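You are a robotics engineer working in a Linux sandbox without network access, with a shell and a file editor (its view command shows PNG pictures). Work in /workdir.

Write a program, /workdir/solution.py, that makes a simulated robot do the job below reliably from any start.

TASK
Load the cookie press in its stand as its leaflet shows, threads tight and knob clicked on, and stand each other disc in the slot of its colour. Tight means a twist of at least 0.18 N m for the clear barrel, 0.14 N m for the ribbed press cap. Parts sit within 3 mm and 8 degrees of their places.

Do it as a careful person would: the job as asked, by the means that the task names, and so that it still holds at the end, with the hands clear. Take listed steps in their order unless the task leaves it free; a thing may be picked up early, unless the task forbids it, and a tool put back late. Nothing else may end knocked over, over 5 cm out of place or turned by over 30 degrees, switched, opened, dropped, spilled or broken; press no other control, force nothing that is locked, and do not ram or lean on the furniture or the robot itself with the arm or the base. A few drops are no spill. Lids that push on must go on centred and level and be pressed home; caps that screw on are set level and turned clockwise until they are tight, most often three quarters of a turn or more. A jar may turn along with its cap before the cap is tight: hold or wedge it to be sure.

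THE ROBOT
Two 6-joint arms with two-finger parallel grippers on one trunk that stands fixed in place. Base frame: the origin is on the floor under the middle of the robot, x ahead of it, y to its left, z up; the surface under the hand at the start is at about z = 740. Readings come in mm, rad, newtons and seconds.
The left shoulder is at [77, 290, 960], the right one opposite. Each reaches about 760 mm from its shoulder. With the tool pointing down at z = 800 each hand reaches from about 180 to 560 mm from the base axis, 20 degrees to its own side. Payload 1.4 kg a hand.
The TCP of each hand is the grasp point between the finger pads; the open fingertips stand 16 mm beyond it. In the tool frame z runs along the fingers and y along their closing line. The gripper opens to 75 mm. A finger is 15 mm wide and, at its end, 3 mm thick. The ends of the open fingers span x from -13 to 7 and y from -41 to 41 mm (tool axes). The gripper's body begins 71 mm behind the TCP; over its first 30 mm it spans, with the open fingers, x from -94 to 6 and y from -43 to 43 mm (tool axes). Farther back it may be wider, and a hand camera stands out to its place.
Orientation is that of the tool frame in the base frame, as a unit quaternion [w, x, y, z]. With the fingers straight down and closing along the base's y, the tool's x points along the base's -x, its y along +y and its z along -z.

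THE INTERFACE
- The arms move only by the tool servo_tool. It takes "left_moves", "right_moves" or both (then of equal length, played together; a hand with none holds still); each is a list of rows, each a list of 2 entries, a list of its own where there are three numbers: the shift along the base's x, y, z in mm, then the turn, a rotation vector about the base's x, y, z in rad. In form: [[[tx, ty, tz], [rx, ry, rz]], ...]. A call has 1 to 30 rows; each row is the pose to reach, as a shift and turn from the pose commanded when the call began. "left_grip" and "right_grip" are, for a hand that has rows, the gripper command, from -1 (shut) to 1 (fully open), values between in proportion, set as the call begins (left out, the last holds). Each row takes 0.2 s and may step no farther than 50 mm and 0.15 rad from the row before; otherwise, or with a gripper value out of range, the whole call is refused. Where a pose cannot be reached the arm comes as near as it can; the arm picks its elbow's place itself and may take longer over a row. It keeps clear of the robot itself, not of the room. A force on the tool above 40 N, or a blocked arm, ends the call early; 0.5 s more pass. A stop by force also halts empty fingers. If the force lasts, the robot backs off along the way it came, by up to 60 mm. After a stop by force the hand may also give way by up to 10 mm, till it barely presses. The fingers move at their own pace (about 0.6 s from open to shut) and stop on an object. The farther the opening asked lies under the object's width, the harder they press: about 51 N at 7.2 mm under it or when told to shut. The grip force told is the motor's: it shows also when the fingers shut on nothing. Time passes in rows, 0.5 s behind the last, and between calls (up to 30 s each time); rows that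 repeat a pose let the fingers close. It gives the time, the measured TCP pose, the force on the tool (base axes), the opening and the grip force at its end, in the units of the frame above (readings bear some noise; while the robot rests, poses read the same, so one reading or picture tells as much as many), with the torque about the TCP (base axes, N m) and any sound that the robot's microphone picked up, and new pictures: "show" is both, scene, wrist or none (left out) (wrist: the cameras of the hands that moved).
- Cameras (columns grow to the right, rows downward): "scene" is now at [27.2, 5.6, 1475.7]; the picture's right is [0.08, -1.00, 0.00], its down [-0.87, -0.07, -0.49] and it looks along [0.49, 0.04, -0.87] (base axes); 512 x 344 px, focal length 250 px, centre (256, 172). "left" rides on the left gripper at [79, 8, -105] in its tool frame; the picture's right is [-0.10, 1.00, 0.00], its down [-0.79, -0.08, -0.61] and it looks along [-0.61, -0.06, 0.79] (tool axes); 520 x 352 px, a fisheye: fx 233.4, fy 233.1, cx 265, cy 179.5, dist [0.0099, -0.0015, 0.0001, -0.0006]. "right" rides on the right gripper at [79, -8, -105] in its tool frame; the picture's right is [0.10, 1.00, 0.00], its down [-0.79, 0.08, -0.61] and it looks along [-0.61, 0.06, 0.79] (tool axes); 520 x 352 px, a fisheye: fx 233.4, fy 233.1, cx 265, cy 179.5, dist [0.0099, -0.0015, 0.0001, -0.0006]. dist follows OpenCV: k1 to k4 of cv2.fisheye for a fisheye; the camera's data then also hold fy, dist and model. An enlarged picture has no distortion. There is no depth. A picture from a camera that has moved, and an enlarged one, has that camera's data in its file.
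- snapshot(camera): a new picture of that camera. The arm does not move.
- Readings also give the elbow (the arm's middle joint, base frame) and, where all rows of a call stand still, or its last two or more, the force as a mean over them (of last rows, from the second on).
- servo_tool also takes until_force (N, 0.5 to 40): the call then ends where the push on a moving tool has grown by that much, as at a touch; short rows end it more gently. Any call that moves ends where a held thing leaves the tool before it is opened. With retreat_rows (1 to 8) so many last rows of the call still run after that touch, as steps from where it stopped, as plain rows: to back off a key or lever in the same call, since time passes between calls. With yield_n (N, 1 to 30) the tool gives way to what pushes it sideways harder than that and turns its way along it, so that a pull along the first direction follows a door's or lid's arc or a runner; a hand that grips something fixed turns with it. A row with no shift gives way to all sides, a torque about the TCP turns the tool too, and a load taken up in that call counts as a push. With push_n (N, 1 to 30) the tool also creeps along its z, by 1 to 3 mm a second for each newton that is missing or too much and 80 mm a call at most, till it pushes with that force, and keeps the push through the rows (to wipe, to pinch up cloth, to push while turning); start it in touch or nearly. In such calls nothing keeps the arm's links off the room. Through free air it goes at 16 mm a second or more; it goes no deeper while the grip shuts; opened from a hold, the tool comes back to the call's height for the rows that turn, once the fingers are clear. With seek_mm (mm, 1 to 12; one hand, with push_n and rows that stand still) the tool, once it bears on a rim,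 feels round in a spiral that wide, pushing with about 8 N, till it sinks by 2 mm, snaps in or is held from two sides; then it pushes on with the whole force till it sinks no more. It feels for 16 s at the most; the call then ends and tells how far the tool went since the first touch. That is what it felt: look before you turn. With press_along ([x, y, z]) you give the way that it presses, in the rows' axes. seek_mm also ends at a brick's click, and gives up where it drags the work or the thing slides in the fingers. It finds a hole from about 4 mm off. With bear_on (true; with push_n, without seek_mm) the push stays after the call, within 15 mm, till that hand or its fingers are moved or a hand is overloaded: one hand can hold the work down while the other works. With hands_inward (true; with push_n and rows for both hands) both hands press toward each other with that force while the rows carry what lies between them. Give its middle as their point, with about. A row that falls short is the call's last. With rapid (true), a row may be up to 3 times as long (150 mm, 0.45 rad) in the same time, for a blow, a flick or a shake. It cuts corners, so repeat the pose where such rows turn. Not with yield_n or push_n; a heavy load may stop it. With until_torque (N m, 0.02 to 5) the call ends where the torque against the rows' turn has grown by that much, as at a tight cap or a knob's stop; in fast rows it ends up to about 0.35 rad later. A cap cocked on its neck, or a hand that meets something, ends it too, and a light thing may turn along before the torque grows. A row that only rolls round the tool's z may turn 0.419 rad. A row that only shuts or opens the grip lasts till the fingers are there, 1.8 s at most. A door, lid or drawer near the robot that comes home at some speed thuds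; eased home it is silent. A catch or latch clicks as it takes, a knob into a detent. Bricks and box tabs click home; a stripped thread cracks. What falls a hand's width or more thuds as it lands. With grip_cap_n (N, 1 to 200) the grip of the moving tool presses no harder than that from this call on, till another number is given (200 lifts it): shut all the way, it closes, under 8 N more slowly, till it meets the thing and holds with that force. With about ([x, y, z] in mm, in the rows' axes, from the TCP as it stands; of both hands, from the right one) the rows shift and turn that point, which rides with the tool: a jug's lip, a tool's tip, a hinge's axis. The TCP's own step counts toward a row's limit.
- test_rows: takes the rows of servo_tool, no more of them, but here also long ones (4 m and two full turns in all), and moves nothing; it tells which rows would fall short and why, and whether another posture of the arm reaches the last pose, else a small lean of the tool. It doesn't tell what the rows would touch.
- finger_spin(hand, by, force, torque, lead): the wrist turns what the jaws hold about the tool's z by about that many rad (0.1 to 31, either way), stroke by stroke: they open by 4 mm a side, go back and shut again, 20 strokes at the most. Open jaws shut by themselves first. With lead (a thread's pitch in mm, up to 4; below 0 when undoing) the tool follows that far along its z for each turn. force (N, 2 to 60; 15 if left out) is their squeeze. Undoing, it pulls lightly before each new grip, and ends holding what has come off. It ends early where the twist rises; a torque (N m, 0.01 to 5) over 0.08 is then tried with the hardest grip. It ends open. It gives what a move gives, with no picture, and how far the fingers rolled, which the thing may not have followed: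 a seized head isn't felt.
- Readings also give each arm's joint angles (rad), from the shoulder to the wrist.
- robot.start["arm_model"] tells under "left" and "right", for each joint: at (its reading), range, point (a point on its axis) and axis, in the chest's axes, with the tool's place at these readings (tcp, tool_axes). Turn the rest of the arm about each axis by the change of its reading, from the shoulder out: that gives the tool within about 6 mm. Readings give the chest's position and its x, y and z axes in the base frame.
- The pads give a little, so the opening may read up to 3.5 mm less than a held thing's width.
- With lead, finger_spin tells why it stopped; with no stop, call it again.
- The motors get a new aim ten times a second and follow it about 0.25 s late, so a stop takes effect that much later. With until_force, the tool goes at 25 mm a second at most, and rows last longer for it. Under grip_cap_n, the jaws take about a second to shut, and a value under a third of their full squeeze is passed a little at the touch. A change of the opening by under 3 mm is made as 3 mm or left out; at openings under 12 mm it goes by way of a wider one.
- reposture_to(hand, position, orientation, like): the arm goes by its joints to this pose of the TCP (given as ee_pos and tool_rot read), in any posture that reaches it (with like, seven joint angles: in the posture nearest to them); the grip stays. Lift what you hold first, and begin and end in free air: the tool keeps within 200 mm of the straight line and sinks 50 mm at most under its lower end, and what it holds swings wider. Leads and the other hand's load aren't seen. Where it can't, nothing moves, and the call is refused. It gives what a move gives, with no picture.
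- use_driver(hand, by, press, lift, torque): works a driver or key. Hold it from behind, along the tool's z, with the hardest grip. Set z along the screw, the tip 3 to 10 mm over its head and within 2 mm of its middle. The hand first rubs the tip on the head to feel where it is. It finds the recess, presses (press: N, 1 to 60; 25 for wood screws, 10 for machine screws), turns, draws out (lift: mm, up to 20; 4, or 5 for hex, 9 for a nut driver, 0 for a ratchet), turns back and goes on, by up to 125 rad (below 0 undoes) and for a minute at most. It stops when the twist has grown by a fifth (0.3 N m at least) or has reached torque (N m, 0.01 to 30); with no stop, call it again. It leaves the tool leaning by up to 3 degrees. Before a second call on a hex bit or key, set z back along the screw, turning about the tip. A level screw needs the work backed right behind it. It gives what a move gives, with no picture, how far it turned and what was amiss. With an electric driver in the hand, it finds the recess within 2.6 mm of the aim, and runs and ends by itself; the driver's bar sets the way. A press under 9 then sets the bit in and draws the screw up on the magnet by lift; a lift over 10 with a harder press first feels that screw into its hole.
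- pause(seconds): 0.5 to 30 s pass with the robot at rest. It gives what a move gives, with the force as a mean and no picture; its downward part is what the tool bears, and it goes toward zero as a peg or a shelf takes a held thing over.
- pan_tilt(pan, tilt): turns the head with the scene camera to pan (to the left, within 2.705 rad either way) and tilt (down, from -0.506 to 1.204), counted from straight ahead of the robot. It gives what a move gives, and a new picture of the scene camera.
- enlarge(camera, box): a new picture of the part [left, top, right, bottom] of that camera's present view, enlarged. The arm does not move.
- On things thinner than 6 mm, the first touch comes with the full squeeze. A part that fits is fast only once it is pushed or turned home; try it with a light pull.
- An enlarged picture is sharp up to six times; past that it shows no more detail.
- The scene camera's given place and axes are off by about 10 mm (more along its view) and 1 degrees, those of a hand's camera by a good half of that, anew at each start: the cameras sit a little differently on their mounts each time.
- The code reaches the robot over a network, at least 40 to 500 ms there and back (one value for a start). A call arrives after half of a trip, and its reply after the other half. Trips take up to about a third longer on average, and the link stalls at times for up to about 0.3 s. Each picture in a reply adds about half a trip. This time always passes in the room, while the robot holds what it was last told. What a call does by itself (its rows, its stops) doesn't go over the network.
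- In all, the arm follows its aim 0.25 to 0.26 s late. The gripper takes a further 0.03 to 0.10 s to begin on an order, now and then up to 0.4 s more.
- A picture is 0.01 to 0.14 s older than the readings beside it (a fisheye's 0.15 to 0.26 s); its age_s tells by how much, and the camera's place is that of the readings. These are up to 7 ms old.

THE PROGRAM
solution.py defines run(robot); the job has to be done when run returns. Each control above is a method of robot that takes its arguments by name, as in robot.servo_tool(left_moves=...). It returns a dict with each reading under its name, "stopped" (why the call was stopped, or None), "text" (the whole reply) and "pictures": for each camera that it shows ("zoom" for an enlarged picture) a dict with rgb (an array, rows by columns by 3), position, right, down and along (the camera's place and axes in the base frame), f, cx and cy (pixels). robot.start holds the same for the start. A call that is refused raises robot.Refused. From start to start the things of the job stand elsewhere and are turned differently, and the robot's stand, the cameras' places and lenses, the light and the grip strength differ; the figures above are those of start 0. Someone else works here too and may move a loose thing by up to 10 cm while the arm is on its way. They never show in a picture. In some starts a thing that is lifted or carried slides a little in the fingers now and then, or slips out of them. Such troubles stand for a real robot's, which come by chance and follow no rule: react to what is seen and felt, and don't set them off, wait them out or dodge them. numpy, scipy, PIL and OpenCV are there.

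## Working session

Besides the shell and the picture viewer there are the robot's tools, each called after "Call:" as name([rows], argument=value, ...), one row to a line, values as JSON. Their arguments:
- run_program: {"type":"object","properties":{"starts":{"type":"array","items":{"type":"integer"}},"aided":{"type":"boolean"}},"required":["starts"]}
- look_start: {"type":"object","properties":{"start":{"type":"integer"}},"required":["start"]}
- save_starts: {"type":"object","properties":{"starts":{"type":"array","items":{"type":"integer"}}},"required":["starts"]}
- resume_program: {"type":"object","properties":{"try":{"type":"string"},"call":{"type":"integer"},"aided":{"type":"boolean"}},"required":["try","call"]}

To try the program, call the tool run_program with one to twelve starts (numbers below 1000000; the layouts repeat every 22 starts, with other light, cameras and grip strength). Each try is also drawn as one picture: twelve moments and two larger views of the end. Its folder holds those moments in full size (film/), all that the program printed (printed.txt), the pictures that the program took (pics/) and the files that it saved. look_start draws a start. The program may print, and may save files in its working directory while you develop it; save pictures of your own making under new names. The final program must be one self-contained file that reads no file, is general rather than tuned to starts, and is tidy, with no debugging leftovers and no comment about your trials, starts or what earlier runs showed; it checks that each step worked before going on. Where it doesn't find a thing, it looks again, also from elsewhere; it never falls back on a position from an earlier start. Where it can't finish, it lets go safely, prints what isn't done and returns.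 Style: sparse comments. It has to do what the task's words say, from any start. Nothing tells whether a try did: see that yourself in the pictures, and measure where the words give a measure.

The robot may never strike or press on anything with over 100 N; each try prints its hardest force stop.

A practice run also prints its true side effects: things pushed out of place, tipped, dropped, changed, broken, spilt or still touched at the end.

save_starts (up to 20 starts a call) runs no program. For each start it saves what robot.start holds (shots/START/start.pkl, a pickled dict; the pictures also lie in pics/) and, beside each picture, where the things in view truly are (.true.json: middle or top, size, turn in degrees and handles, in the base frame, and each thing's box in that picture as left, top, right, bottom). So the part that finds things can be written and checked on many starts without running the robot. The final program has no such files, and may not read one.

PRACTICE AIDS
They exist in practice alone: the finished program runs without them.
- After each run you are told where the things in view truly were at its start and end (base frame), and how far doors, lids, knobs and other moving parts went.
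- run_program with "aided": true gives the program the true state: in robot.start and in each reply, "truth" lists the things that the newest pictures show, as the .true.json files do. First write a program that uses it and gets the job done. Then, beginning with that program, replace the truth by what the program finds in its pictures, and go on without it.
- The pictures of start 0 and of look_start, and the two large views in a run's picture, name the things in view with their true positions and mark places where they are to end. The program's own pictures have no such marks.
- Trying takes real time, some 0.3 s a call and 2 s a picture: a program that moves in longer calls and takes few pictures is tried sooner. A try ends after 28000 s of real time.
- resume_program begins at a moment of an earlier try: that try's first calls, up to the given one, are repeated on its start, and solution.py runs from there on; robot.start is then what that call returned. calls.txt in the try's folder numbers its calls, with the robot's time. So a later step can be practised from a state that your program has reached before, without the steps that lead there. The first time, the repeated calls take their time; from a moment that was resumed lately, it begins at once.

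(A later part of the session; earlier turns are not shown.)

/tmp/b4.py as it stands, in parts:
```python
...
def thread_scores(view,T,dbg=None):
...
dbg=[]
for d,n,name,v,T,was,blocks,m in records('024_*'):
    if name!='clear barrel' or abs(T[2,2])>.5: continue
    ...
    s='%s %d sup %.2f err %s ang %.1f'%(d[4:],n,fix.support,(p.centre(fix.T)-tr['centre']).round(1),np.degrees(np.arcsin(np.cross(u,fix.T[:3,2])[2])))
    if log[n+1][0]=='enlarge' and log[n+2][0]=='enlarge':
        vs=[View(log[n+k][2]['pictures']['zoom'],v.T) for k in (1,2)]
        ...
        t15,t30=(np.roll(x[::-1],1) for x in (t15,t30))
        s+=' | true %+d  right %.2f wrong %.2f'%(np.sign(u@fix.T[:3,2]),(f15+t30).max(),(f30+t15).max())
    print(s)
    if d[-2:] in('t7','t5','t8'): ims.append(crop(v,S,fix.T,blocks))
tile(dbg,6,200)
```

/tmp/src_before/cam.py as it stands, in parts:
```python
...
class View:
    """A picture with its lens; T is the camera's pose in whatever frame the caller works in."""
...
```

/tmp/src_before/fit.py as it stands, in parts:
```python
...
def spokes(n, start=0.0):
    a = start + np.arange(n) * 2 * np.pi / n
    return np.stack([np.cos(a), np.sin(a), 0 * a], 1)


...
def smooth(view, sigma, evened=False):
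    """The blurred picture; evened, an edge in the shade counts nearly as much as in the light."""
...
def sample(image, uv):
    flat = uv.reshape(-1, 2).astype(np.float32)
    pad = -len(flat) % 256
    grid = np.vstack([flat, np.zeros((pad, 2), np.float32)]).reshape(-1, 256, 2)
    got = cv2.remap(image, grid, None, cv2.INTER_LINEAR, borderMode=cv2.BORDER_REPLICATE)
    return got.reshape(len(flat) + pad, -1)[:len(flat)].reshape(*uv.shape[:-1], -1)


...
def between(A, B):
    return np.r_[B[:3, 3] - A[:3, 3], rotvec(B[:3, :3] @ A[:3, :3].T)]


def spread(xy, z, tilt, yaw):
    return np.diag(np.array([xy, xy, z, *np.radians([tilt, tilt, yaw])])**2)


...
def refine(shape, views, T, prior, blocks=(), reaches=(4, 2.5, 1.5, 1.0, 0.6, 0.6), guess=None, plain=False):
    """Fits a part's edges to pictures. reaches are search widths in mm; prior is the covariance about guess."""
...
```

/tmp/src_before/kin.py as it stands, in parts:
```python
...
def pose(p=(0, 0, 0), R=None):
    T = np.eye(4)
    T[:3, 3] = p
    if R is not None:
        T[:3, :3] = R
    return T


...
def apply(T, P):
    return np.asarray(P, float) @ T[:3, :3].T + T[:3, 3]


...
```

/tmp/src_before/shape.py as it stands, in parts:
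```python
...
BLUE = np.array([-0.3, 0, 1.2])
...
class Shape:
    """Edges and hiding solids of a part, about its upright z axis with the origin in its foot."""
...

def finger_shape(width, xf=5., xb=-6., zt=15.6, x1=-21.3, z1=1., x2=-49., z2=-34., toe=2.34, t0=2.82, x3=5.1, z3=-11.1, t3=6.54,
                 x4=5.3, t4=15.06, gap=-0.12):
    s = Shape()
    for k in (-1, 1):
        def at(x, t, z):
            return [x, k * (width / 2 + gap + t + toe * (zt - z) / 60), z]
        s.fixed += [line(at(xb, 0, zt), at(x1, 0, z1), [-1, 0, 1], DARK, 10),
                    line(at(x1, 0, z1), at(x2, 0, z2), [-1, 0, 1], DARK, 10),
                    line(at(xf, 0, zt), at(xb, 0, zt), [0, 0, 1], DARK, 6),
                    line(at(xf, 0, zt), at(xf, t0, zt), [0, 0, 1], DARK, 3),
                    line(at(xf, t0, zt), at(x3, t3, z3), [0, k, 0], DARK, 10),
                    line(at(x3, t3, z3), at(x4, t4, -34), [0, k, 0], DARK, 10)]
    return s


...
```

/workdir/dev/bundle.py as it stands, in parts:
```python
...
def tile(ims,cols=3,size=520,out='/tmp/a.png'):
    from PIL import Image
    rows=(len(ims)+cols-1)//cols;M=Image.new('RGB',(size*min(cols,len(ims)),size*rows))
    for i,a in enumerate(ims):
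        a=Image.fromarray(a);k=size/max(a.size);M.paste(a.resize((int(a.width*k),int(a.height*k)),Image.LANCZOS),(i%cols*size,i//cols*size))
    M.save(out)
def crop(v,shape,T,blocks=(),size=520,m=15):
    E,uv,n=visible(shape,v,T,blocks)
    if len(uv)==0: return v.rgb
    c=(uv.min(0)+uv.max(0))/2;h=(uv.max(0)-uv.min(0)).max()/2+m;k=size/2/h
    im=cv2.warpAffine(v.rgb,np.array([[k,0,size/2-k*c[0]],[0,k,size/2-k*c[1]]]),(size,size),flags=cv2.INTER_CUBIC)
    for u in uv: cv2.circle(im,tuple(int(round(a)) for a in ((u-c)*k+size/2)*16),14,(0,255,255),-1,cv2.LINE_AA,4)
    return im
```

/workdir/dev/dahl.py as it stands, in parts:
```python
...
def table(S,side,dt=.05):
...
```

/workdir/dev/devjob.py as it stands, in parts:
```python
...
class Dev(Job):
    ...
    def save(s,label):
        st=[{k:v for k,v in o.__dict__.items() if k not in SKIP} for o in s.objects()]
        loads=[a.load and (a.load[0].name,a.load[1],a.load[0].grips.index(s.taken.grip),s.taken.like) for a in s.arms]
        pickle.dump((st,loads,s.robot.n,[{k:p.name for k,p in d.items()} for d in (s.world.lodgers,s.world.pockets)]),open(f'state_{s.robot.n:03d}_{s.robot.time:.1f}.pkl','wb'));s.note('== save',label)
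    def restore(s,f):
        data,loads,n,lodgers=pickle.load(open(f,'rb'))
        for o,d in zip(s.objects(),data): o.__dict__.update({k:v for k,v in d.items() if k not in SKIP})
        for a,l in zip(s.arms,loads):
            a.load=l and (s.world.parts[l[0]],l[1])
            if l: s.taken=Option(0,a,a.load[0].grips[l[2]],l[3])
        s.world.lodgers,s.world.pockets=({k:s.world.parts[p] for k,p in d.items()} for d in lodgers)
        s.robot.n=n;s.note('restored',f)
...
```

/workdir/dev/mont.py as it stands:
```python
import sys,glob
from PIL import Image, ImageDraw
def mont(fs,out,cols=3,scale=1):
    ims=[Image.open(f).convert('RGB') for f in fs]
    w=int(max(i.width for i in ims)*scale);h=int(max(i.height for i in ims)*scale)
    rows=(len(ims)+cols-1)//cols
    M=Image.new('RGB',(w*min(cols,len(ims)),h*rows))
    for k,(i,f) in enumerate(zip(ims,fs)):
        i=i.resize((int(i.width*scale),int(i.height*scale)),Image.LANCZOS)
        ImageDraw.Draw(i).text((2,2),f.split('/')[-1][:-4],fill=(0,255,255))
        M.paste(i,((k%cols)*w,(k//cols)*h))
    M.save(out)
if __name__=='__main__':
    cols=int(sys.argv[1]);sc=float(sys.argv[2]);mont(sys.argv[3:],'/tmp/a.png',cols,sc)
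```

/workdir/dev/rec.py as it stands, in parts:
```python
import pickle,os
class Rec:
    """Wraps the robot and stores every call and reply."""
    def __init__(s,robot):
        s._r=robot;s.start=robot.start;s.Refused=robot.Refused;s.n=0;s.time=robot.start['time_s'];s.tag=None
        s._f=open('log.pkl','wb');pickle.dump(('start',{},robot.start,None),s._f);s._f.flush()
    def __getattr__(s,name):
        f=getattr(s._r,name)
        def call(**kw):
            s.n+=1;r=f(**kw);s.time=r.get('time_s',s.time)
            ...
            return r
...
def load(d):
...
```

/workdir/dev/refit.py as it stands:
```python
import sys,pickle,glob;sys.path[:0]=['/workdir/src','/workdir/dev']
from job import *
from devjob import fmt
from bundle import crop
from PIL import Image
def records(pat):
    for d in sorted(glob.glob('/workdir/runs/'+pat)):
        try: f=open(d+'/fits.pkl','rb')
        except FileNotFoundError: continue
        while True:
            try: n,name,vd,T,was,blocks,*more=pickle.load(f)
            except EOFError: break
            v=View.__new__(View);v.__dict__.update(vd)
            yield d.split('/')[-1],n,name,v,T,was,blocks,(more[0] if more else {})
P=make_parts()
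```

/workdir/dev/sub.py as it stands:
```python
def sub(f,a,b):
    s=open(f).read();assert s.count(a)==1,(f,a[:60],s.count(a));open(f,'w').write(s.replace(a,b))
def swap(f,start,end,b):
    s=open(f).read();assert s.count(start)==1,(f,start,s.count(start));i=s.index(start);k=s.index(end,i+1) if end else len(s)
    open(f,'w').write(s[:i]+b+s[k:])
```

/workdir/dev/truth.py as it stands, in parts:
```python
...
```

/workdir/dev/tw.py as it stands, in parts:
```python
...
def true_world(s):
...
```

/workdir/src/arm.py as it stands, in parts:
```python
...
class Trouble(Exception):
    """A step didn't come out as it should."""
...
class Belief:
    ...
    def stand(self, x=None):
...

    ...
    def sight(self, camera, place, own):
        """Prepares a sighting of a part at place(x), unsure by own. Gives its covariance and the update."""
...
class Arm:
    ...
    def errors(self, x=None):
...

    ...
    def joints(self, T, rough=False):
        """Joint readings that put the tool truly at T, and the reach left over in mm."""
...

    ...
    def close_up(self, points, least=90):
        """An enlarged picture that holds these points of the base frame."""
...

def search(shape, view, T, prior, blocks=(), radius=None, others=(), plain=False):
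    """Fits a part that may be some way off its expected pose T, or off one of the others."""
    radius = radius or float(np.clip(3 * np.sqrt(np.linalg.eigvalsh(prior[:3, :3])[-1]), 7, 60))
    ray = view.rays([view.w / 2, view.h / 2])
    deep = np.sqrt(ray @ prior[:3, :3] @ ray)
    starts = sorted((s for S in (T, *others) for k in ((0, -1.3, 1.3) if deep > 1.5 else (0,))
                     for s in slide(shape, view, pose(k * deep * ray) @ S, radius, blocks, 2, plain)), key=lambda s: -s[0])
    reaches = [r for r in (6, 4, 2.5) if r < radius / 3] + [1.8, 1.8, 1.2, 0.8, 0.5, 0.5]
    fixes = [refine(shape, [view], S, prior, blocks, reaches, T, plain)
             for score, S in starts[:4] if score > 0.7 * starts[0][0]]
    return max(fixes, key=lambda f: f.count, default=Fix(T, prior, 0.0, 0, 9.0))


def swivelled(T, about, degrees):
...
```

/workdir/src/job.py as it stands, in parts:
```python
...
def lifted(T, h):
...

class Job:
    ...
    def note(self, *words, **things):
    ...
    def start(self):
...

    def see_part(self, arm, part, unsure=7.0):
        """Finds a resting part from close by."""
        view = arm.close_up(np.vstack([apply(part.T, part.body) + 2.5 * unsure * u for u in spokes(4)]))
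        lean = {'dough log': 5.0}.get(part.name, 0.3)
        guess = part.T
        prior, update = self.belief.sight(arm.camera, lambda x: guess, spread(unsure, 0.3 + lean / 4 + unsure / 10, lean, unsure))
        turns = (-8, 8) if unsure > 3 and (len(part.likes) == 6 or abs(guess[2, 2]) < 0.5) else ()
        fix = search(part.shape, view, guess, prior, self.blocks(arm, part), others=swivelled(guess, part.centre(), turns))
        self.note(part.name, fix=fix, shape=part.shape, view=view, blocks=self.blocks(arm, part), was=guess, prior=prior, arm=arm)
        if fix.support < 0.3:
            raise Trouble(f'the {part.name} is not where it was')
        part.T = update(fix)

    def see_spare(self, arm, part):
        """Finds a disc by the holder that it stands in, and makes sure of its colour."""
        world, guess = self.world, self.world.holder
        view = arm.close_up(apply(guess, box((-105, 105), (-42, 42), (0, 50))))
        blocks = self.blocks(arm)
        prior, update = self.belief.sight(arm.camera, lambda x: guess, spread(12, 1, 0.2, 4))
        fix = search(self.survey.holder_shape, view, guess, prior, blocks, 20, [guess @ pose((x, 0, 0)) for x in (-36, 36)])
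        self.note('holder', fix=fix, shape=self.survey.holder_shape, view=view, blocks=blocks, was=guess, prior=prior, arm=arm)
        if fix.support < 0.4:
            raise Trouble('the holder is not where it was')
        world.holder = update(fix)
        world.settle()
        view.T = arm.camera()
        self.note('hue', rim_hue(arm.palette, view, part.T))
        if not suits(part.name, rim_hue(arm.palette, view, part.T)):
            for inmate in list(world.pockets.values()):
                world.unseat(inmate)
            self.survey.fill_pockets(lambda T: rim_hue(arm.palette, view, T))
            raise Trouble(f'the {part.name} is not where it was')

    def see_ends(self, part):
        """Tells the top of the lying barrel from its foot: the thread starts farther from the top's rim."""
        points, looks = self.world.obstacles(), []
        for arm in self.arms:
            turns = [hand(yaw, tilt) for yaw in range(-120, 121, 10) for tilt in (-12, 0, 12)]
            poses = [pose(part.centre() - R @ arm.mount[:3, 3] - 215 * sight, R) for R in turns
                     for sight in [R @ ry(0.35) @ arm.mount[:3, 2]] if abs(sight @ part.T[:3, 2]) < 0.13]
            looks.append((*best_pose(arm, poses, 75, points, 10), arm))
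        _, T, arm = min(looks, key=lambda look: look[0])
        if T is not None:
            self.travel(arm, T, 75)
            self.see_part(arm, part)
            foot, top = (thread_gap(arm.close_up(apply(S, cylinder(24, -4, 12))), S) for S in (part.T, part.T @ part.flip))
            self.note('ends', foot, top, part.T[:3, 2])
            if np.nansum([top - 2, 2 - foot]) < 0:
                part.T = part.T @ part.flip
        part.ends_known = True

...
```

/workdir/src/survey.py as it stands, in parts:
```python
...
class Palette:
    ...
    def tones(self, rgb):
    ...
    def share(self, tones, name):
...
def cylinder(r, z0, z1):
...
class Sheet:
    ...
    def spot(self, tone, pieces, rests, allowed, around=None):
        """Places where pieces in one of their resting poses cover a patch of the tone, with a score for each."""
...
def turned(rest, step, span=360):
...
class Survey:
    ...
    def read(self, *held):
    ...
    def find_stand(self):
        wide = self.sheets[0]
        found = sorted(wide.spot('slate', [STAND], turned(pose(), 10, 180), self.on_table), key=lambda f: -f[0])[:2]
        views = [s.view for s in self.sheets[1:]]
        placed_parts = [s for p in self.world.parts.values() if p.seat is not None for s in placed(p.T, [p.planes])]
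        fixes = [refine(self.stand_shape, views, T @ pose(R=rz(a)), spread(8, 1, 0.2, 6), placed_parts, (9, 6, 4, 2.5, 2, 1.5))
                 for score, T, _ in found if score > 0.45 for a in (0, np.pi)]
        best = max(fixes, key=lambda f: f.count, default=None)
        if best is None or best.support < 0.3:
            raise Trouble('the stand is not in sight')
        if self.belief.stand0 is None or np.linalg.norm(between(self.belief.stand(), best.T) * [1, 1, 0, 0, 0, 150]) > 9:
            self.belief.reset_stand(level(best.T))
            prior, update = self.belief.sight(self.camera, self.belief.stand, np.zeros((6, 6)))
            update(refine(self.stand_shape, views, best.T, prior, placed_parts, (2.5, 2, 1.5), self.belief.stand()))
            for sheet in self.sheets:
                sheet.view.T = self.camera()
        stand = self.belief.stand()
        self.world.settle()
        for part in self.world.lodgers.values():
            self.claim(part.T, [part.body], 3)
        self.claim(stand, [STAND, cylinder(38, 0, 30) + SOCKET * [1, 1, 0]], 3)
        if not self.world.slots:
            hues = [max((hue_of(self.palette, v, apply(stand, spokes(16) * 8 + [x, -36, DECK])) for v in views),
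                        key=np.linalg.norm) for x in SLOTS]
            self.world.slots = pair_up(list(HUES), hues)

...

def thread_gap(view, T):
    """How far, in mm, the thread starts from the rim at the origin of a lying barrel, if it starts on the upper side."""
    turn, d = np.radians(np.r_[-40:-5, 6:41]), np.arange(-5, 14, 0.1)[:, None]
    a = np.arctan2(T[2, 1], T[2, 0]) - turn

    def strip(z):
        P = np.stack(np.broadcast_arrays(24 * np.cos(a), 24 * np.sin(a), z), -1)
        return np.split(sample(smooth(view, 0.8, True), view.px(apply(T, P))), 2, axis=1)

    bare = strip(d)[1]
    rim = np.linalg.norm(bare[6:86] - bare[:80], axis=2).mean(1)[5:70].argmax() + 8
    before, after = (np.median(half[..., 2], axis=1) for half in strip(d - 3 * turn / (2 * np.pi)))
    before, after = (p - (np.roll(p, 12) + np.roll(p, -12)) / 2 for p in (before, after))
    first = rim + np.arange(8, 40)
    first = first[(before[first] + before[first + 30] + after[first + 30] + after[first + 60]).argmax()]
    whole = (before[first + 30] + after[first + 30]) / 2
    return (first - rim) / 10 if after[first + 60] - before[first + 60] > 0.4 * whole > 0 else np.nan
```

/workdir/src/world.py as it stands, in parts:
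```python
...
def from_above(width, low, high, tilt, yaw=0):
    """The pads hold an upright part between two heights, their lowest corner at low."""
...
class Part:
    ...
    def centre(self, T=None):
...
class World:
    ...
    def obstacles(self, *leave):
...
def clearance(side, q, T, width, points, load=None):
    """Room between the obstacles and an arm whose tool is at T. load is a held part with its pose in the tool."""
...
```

View /tmp/a.png

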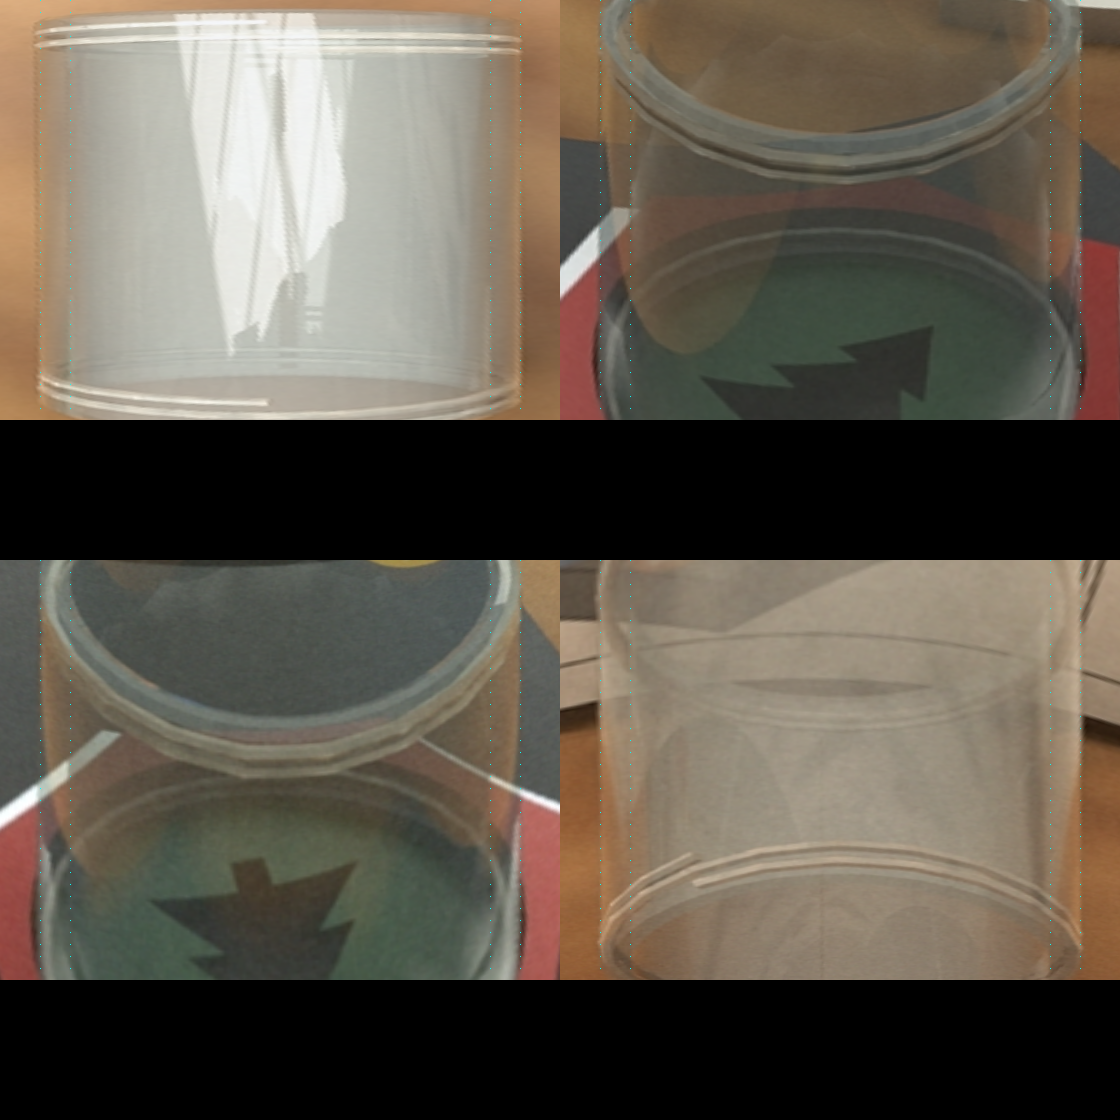

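```bash
cd /workdir && . dev/env && python3 - <<'E'
s=open('/tmp/b4.py').read()
s=s.replace("for d,n,name,v,T,was,blocks,m in records('024_*'):","R=[r for r in records('024_*') if r[2]=='clear barrel']\nfor i,(d,n,name,v,T,was,blocks,m) in enumerate(R):")
s=s.replace("if log[n+1][0]=='enlarge'","if n+2<len(log) and log[n+1][0]=='enlarge'").replace("np.sign(u@fix.T[:3,2])","np.sign(R[i+1][5][:3,2]@fix.T[:3,2])").replace("    print(s)\n","        print(s)\n")
open('/tmp/b4.py','w').write(s)
E
python3 /tmp/b4.py
```

```text
start0 132 sup 0.61 err [-8.8  3.5 -0.2] ang 2.1 | true +1  right 3.14 wrong 2.12
start10 101 sup 0.76 err [ 8.5  1.8 -0.1] ang -88.1 | true +1  right 3.45 wrong 2.06
start11 107 sup 0.71 err [ 1.1  5.6 -1.2] ang 80.9 | true -1  right 0.87 wrong 1.17
start11 125 sup 0.70 err [-0.9  5.5 -0.1] ang 89.0 | true +1  right 3.39 wrong 3.39
start14 82 sup 0.66 err [-1.   7.3 -0. ] ang -0.2 | true +1  right 3.71 wrong 2.81
start20 71 sup 0.54 err [-0.7 -3.1 -0.1] ang -1.3 | true -1  right 2.10 wrong 2.96
start4 121 sup 0.61 err [ 4.4  2.6 -0.2] ang 0.1 | true -1  right 1.14 wrong 1.47
start5 67 sup 0.78 err [-9.5 13.8 -0.2] ang 0.4 | true -1  right 2.56 wrong 3.58
start7 69 sup 0.69 err [ 4.  -7.1 -0. ] ang -89.6 | true +1  right 2.54 wrong 1.39
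start8 130 sup 0.52 err [ 6.1  4.1 -0.2] ang -0.7 | true -1  right 2.10 wrong 3.41
```

View /tmp/a.png

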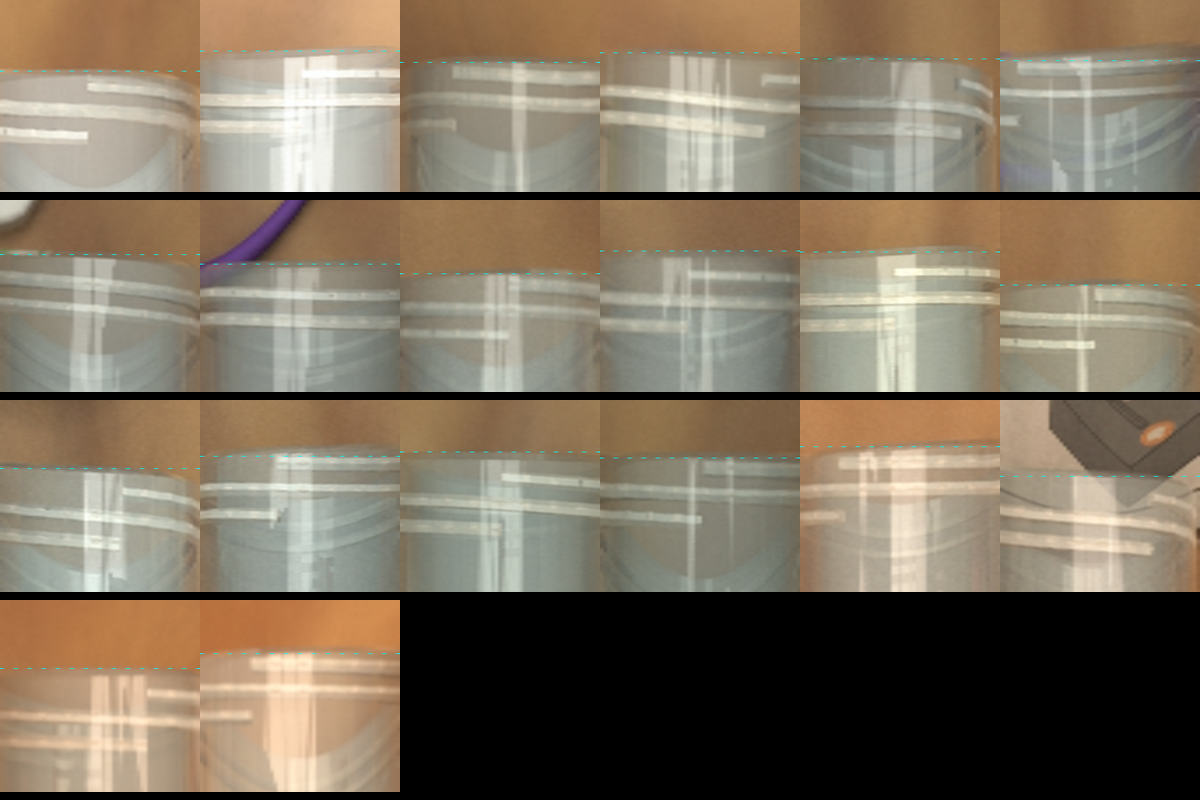

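```bash
cd /workdir && . dev/env && cat > /tmp/e3.py <<'E'
from sub import *
S,J,A,H='src/survey.py','src/job.py','src/arm.py','src/shape.py'
swap(S,"def thread_gap(view, T):",None,'''def thread_scores(view, T):
    """How well the barrel's end at the origin of T shows a thread that starts 1.5 or 3 mm in, for each angle of that start."""
    eye = apply(inv(T), view.T[:3, 3])
    a, z = np.arctan2(eye[1], eye[0]) + np.radians(np.arange(-50, 51, 2)), np.arange(-6, 18, 0.1)[:, None]
    wall = np.stack(np.broadcast_arrays(24 * np.cos(a), 24 * np.sin(a), z), -1)
    strip = sample(smooth(view, 1.0, True), view.px(apply(T, wall)))
    step = np.median(np.linalg.norm(strip[6:106] - strip[:100], axis=2), axis=1)
    rim = np.argmax(step > 0.5 * step.max())
    rim += step[rim:rim + 6].argmax() + 3
    blue = strip[..., 2]
    lines = np.tanh((blue - np.maximum(np.roll(blue, 13, 0), np.roll(blue, -13, 0))) / 12)
    helix = rim + ((a / (2 * np.pi) - np.arange(60)[:, None] / 60) % 1 * 30).round().astype(int)
    return [np.max([(lines[helix + k, np.arange(len(a))] + lines[helix + k + 30, np.arange(len(a))]).mean(1)
                    for k in (gap - 3, gap, gap + 3)], axis=0) for gap in (15, 30)]


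def uprightness(part, foot_view, top_view):
    """Above zero if the barrel's ends are as its pose has them: the thread starts farther from the rim at the top."""
    right = wrong = 0
    for T in swivelled(part.T, part.centre(), range(-4, 5)):
        foot = thread_scores(foot_view, T)
        top = np.roll(np.flip(thread_scores(top_view, T @ part.flip), 1), 1, 1)
        right, wrong = max(right, (foot[0] + top[1]).max()), max(wrong, (foot[1] + top[0]).max())
    return right - wrong
''')
sub(H,"def finger_shape(",'''def barrel_outline(r=24., h=95.):
    """What shows of the clear barrel where it lies on the table."""
    s = Shape()
    s.rim(r, h, BLUE, weight=0)
    s.rim(r, 0, BLUE, (1, 0), (0, -1), weight=0)
    s.walls.append((r - 1.7, 8, h - 8, BLUE, 18))
    return s


def finger_shape(''')
sub(A,"others=(), plain=False):","others=(), plain=False, rough=False):")
sub(A,"+ [1.8, 1.8, 1.2, 0.8, 0.5, 0.5]","+ ([3, 2.5] if rough else [1.8, 1.8, 1.2, 0.8, 0.5, 0.5])")
swap(J,"    def see_part(","    def see_spare",'''    def see_part(self, arm, part, unsure=7.0):
        """Finds a resting part from close by."""
        view = arm.close_up(np.vstack([apply(part.T, part.body) + 2.5 * unsure * u for u in spokes(4)]))
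        guess, blocks, lies = part.T, self.blocks(arm, part), abs(part.T[2, 2]) < 0.5
        others = swivelled(guess, part.centre(), (-8, 8) if unsure > 3 and (len(part.likes) == 6 or lies) else ())
        if lies and part.name == 'clear barrel':
            shape, prior = barrel_outline(), spread(unsure, 0.3, 0.3, unsure)
            fix = search(shape, view, guess, prior, blocks, others=others, rough=True)
            found = fix.T
        else:
            lean = 5.0 if part.name == 'dough log' else 0.3
            prior, update = self.belief.sight(arm.camera, lambda x: guess, spread(unsure, 0.3 + lean / 4 + unsure / 10, lean, unsure))
            shape = part.shape
            fix = search(shape, view, guess, prior, blocks, others=others)
            found = update(fix) if fix.support > 0.3 else None
        self.note(part.name, fix=fix, shape=shape, view=view, blocks=blocks, was=guess, prior=prior, arm=arm)
        if fix.support <= 0.3:
            raise Trouble(f'the {part.name} is not where it was')
        part.T = found

''')
sub(J,'"""Tells the top of the lying barrel from its foot: the thread starts farther from the top\'s rim."""','"""Tells the top of the lying barrel from its foot."""')
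swap(J,"            foot, top = (thread_gap(","        part.ends_known = True","""            score = uprightness(part, *(arm.close_up(apply(S, cylinder(24, -4, 12))) for S in (part.T, part.T @ part.flip)))
            self.note('ends', score, part.T[:3, 2])
            if score < 0:
                part.T = part.T @ part.flip
""")
E
python3 /tmp/e3.py; cat > /tmp/b5.py <<'E'
from refit import *
from rec import load
p=P['clear barrel']
R=[r for r in records('024_*') if r[2]=='clear barrel']
for i,(d,n,name,v,T,was,blocks,m) in enumerate(R):
    log=load('/workdir/runs/'+d)
    if n+2<len(log) and log[n+1][0]=='enlarge' and log[n+2][0]=='enlarge':
        p.T=search(barrel_outline(),v,was,spread(7,.3,.3,7),blocks,others=swivelled(was,p.centre(was),(-8,8)),rough=True).T
        print(d,n,np.sign(R[i+1][5][:3,2]@p.T[:3,2]),round(uprightness(p,*[View(log[n+k][2]['pictures']['zoom'],v.T) for k in (1,2)]),2))
E
python3 /tmp/b5.py; ls runs/024_start13/pics; python3 dev/mont.py 2 1 runs/024_start13/pics/00[789]* 2>/dev/null || python3 dev/mont.py 2 1 runs/024_start13/pics/00[789]*png
```

```text
024_start0 132 1.0 1.05
024_start10 101 1.0 1.41
024_start11 107 -1.0 -1.51
024_start11 125 1.0 0.0
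024_start14 82 1.0 0.86
024_start20 71 -1.0 -1.03
024_start4 121 -1.0 -1.29
024_start5 67 -1.0 -0.98
024_start7 69 1.0 1.32
024_start8 130 -1.0 -1.51
000_left.json
000_left.png
000_right.json
000_right.png
000_scene.json
000_scene.png
001_zoom.json
001_zoom.png
004_zoom.json
004_zoom.png
008_scene.json
008_scene.png
009_zoom.json
009_zoom.png
010_zoom.json
010_zoom.png
```

View /tmp/a.png

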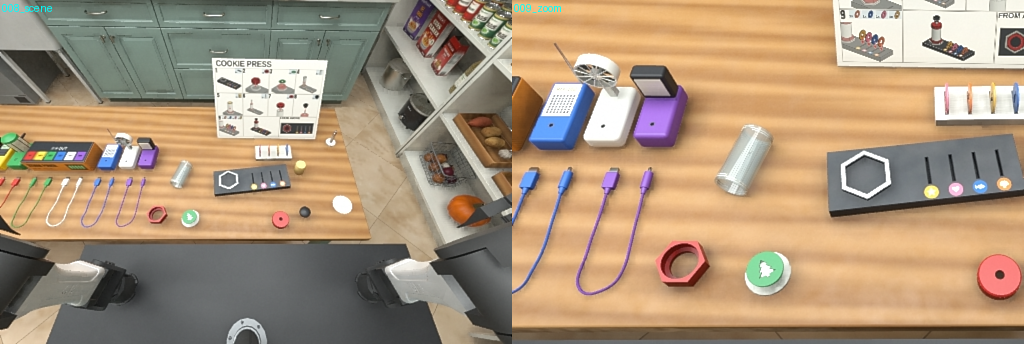

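```bash
cd /workdir && . dev/env && cat > dev/sv4.py <<'E'
import sys;sys.path[:0]=['/workdir/src','/workdir/dev']
from job import *
from rec import load
import glob
def surveys(pat,first=True):
    for d in sorted(glob.glob('/workdir/runs/'+pat)):
        log=load(d)
        for i,(k,kw,r,t) in enumerate(log):
            if k=='pan_tilt' and i+2<len(log) and log[i+2][0]=='enlarge':
                class R: start=log[0][2]
                j=Job(R);j.survey.pictures=[r['pictures']['scene']]+[log[i+a][2]['pictures']['zoom'] for a in (1,2)]
                tr={x['name']:x for a in (0,1,2) for x in log[i+a][2].get('truth') or []}
                yield d.split('/')[-1],i,j,tr
                if first: break
E
cat > /tmp/s1.py <<'E'
from sv4 import *
for d,i,j,tr in surveys('024_start13'):
    s=j.survey
    try: s.read()
    except Trouble as e: print(e)
    print(s.palette.table,s.palette.grey)
    w=s.sheets[0];print([(round(f[0],2),f[1][:3,3].round()) for f in sorted(w.spot('slate', [STAND], turned(pose(), 10, 180), s.on_table),key=lambda f:-f[0])[:3]])
    print(j.world.table.reshape(-1,2).round().tolist())
    from PIL import Image
    Image.fromarray(np.hstack([w.wood*255,s.palette.share(w.tones,'slate')*255]).astype(np.uint8)).save('/tmp/a.png')
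    print(w.tones[178,250],w.tones[120,60],w.tones[220,240])
E
python3 /tmp/s1.py
```

```text
the stand is not in sight
[ 0.2370739  -0.34707928  5.1560087 ] [ 0.00856662 -0.05052996  5.5241184 ]
[(0.69, array([429.,  16., 740.])), (0.67, array([428.,  16., 740.])), (0.66, array([431.,  14., 740.]))]
[[851.0, 897.0], [843.0, 898.0], [823.0, 899.0], [802.0, 900.0], [469.0, 900.0], [432.0, 900.0], [331.0, 900.0], [300.0, 900.0], [281.0, 899.0], [274.0, 898.0], [270.0, 896.0], [210.0, 826.0], [204.0, 798.0], [204.0, 767.0], [204.0, 716.0], [204.0, 713.0], [204.0, 692.0], [207.0, -390.0], [210.0, -391.0], [214.0, -392.0], [220.0, -394.0], [248.0, -395.0], [288.0, -395.0], [663.0, -391.0], [769.0, -389.0], [829.0, -386.0], [836.0, -382.0], [850.0, 291.0], [850.0, 305.0], [851.0, 748.0], [851.0, 877.0]]
[-0.230141    0.00095415 -0.24732637] [ 1.01616798 -0.02785598  0.0979538 ] [0.85858248 0.01649818 0.13503075]
```

View /tmp/a.png

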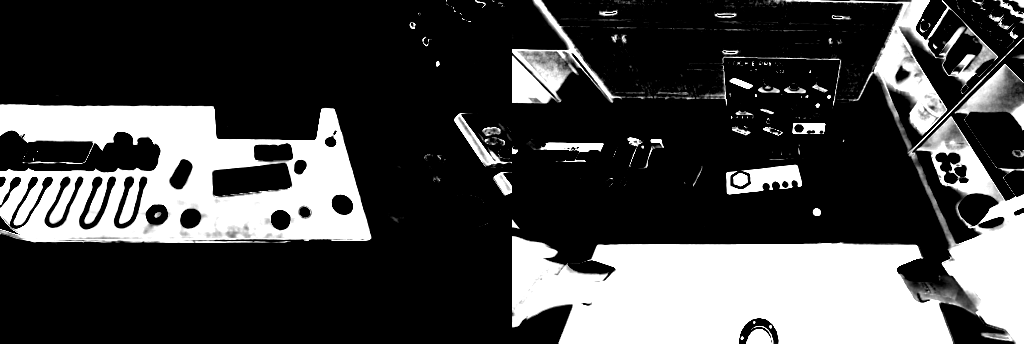

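```bash
cd /workdir && . dev/env && cat > /tmp/s1.py <<'E'
from sv4 import *
from bundle import *
for d,i,j,tr in surveys('024_start13'):
    s=j.survey
    try: s.read()
    except Trouble as e: print(e)
    w=s.sheets[0];found=sorted(w.spot('slate', [STAND], turned(pose(), 10, 180), s.on_table),key=lambda f:-f[0])[:3]
    views=[x.view for x in s.sheets[1:]];ims=[]
    for sc,T,_ in found:
        for a in (0,np.pi):
            f=refine(s.stand_shape, views, T @ pose(R=rz(a)), spread(8, 1, 0.2, 6), [], (9, 6, 4, 2.5, 2, 1.5))
            print(round(f.support,2),f.count,np.degrees(np.arctan2(T[1,0],T[0,0])+a).round(),between(T@ pose(R=rz(a)),f.T).round(2));ims.append(crop(views[1],s.stand_shape,f.T))
    tile(ims,3,400)
E
python3 /tmp/s1.py
```

```text
the stand is not in sight
0.1 54 100.0 [ 1.08  1.24  0.04  0.   -0.   -0.05]
0.29 154 280.0 [-0.44  2.29  0.49  0.   -0.   -0.04]
0.1 55 100.0 [ 2.41  0.76  0.06  0.   -0.   -0.05]
0.29 153 280.0 [ 0.87  1.78  0.51  0.   -0.   -0.04]
0.1 54 100.0 [-0.1  -0.91  0.03  0.    0.   -0.05]
0.29 157 280.0 [-2.08  3.94  0.49  0.   -0.   -0.04]
```

View /tmp/a.png

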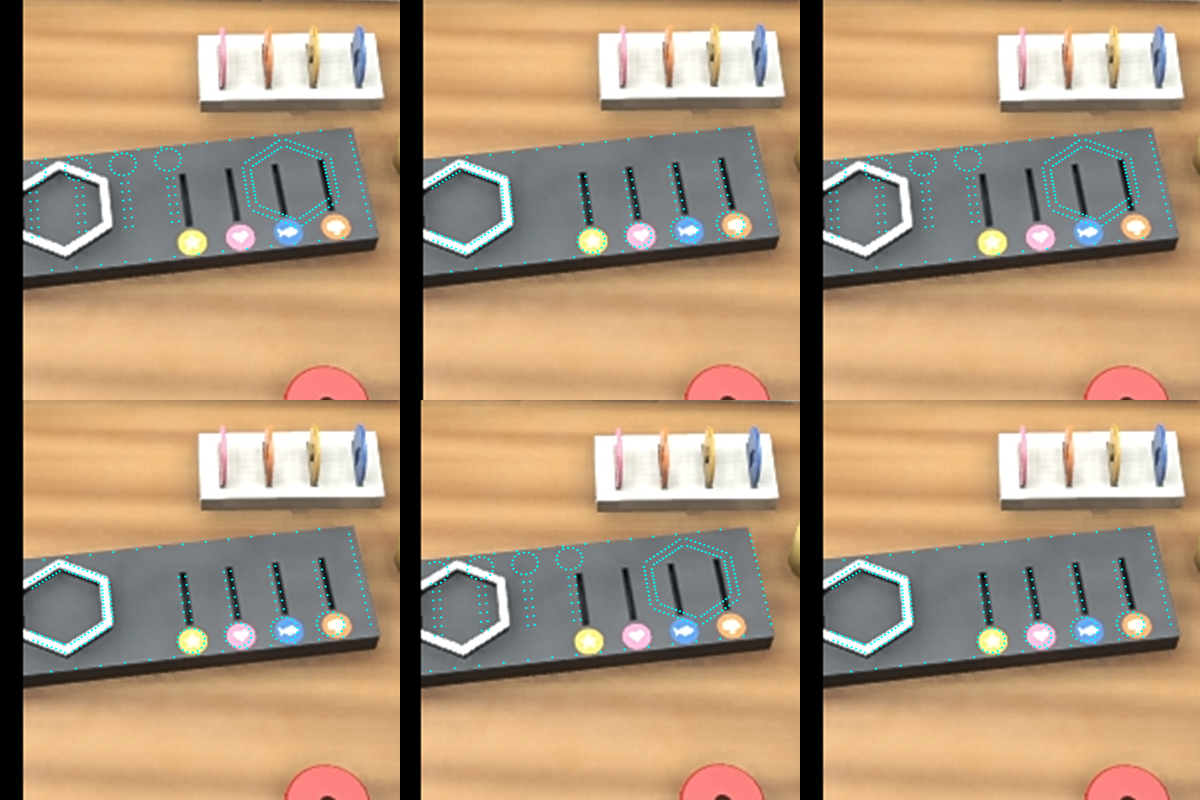

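```bash
cd /workdir && . dev/env && python3 - <<'E'
from sub import *
S='src/survey.py'
sub(S,"""        fixes = [refine(self.stand_shape, views, T @ pose(R=rz(a)), spread(8, 1, 0.2, 6), placed_parts, (9, 6, 4, 2.5, 2, 1.5))
""","""        unsure = spread(15, 20, 1, 6) if self.belief.stand0 is None else spread(8, 2, 0.3, 6)
        fixes = [refine(self.stand_shape, views, T @ pose(R=rz(a)), unsure, placed_parts, (9, 9, 6, 4, 2.5, 2, 1.5))
""")
E
cat >> dev/devjob.py <<'E'
def offline(run,n=None):
    """The job as saved in a run, at the last save up to call n."""
    from rec import load
    d=glob.glob('/workdir/runs/'+run)[-1];log=load(d)
    class R: start=log[0][2];n=0;time=0
    cwd=os.getcwd();os.makedirs('/tmp/off',exist_ok=True);os.chdir('/tmp/off');j=Dev(R)
    j.restore([f for f in sorted(glob.glob(d+'/state_*')) if n is None or int(f.split('_')[-2])<=n][-1]);os.chdir(cwd)
    return j,log
E
cat > /tmp/r1.py <<'E'
from devjob import *
from sv4 import surveys
for d,i,j,tr in surveys('024_start13'):
    j.survey.read();print(j.belief.x[36:42].round(2),{p.name:p.T is not None and round(getattr(p,'score',0),2) for p in j.world.parts.values()})
j,log=offline('024_start2',18);W=j.world;p=W.parts['nozzle ring'];pts=W.obstacles(p);print(p.T[:3,3])
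for a in j.arms:
    print(a.side,np.degrees(a.errors()[0]).round(1))
    for g in p.grips:
        for L in p.likes:
            T=p.T@L@g.G;q,sp=a.joints(T,True);q2,sp2=a.joints(lifted(T,37),True)
            if sp>-12 and np.minimum(q-LOW,HIGH-q).min()>-.1: print(g.tilt,round(sp),round(sp2),q.round(2),round(clearance(a.side,q,T,75,pts),1),round(clearance(a.side,q,T,75,pts[:1]),1))
E
python3 /tmp/r1.py
```

```text
[ -0.08   0.7  -15.06  -0.01   0.     0.  ] {'nozzle ring': np.float64(1.04), 'tree disc': np.float64(0.91), 'clear barrel': np.float64(1.06), 'dough log': np.float64(1.05), 'piston': np.float64(1.04), 'press cap': np.float64(1.13), 'palm knob': np.float64(1.18), 'star disc': 0, 'heart disc': 0, 'fish disc': 0, 'shell disc': 0}
[639.26 -19.57 739.81]
left [ 0.  -0.2 -0.4 -1.9 -0.2  1.2]
48 8 7 [-0.41  1.39 -0.97 -1.11 -0.45 -0.48] 1.8 19.9
48 12 10 [-0.59  1.36 -0.91 -1.17  0.43  0.4 ] -2.5 20.0
right [-1.4 -0.  -0.4  0.2 -0.2 -2.1]
40 -3 -6 [ 0.4   1.52 -1.33 -0.78  0.42  0.58] -5.3 39.0
40 7 4 [ 0.54  1.37 -1.01 -1.   -0.32 -0.37] 8.3 39.1
48 22 20 [ 0.37  1.27 -0.75 -1.24  0.5   0.55] -6.4 19.8
48 33 32 [ 0.56  1.21 -0.61 -1.37 -0.38 -0.34] -9.2 20.0
```

```bash
cd /workdir && . dev/env && cat > /tmp/r2.py <<'E'
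from tw import *
W,arms=true_world(1);p=W.parts['press cap'];pts=W.obstacles(p)
print({n:q.centre().round()[:2].tolist() for n,q in W.parts.items()},W.belief.stand()[:3,3],W.holder[:3,3])
a=arms[1]
for tilt in (32,40,44,48,52,56,60):
  for low in (3,8):
    g=from_above(58,low,15,tilt);out=[]
    for L in p.likes:
        T=p.T@L@g.G;q,sp=a.joints(T,True)
        if sp>-5 and np.minimum(q-LOW,HIGH-q).min()>0: out.append((round(np.degrees(np.arctan2(-T[1,0],-T[0,0]))),round(sp),round(clearance(a.side,q,T,75,pts)),round(clearance(a.side,q,T,75,pts[:1]))))
    print(tilt,low,out)
E
python3 /tmp/r2.py; python3 dev/mont.py 1 1.5 shots/1/pics/000_scene.png
```

```text
{'nozzle ring': [450.0, -41.0], 'tree disc': [493.0, 98.0], 'clear barrel': [392.0, 191.0], 'dough log': [440.0, -289.0], 'piston': [525.0, -321.0], 'press cap': [708.0, -199.0], 'palm knob': [567.0, -389.0], 'star disc': [561.0, -223.0], 'heart disc': [564.0, -151.0], 'fish disc': [559.0, -259.0], 'shell disc': [562.0, -187.0]} [618. 102. 740.] [ 561.5 -205.   740. ]
32 3 []
32 8 []
40 3 [(1, 7, -5, 31), (16, 7, -7, 31), (31, -1, 3, 31), (-14, -2, -3, 31)]
40 8 [(1, 7, -5, 36), (16, 7, -7, 36), (31, -2, 4, 36), (-14, -2, -3, 36)]
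44 3 [(1, 22, -4, 22), (16, 22, -5, 22), (31, 12, 2, 22), (-14, 12, -2, 22)]
44 8 [(1, 22, -5, 27), (16, 22, -7, 27), (31, 13, 3, 27), (-14, 12, -3, 27)]
48 3 [(1, 36, -5, 12), (16, 36, -6, 12), (31, 26, -5, 12), (46, 5, 12, 12), (-29, 4, -6, 12), (-14, 25, -5, 12)]
48 8 [(1, 36, -2, 17), (16, 36, -6, 17), (31, 26, -1, 17), (46, 5, 17, 17), (-29, 4, -1, 17), (-14, 25, -1, 17)]
52 3 [(1, 48, -13, 2), (16, 49, -11, 2), (31, 38, -11, 2), (46, 15, 2, 2), (-29, 14, -13, 2), (-14, 37, -13, 2)]
52 8 [(1, 49, -11, 7), (16, 49, -11, 7), (31, 38, -11, 7), (46, 16, 7, 7), (-29, 14, -11, 7), (-14, 37, -11, 7)]
56 3 [(1, 60, -9, -9), (16, 60, -9, -9), (31, 49, -9, -9), (46, 25, -9, -9), (-29, 24, -9, -9), (-14, 48, -9, -9)]
56 8 [(1, 61, -4, -4), (16, 61, -4, -4), (31, 49, -4, -4), (46, 26, -4, -4), (-29, 24, -4, -4), (-14, 48, -4, -4)]
60 3 [(1, 70, -21, -21), (16, 70, -21, -21), (31, 58, -21, -21), (46, 34, -21, -21), (61, -3, -21, -21), (-29, 33, -21, -21), (-14, 57, -21, -21)]
60 8 [(1, 71, -16, -16), (16, 71, -16, -16), (31, 59, -16, -16), (46, 35, -16, -16), (61, -3, -16, -16), (-44, -5, -16, -16), (-29, 33, -16, -16), (-14, 58, -16, -16)]
```

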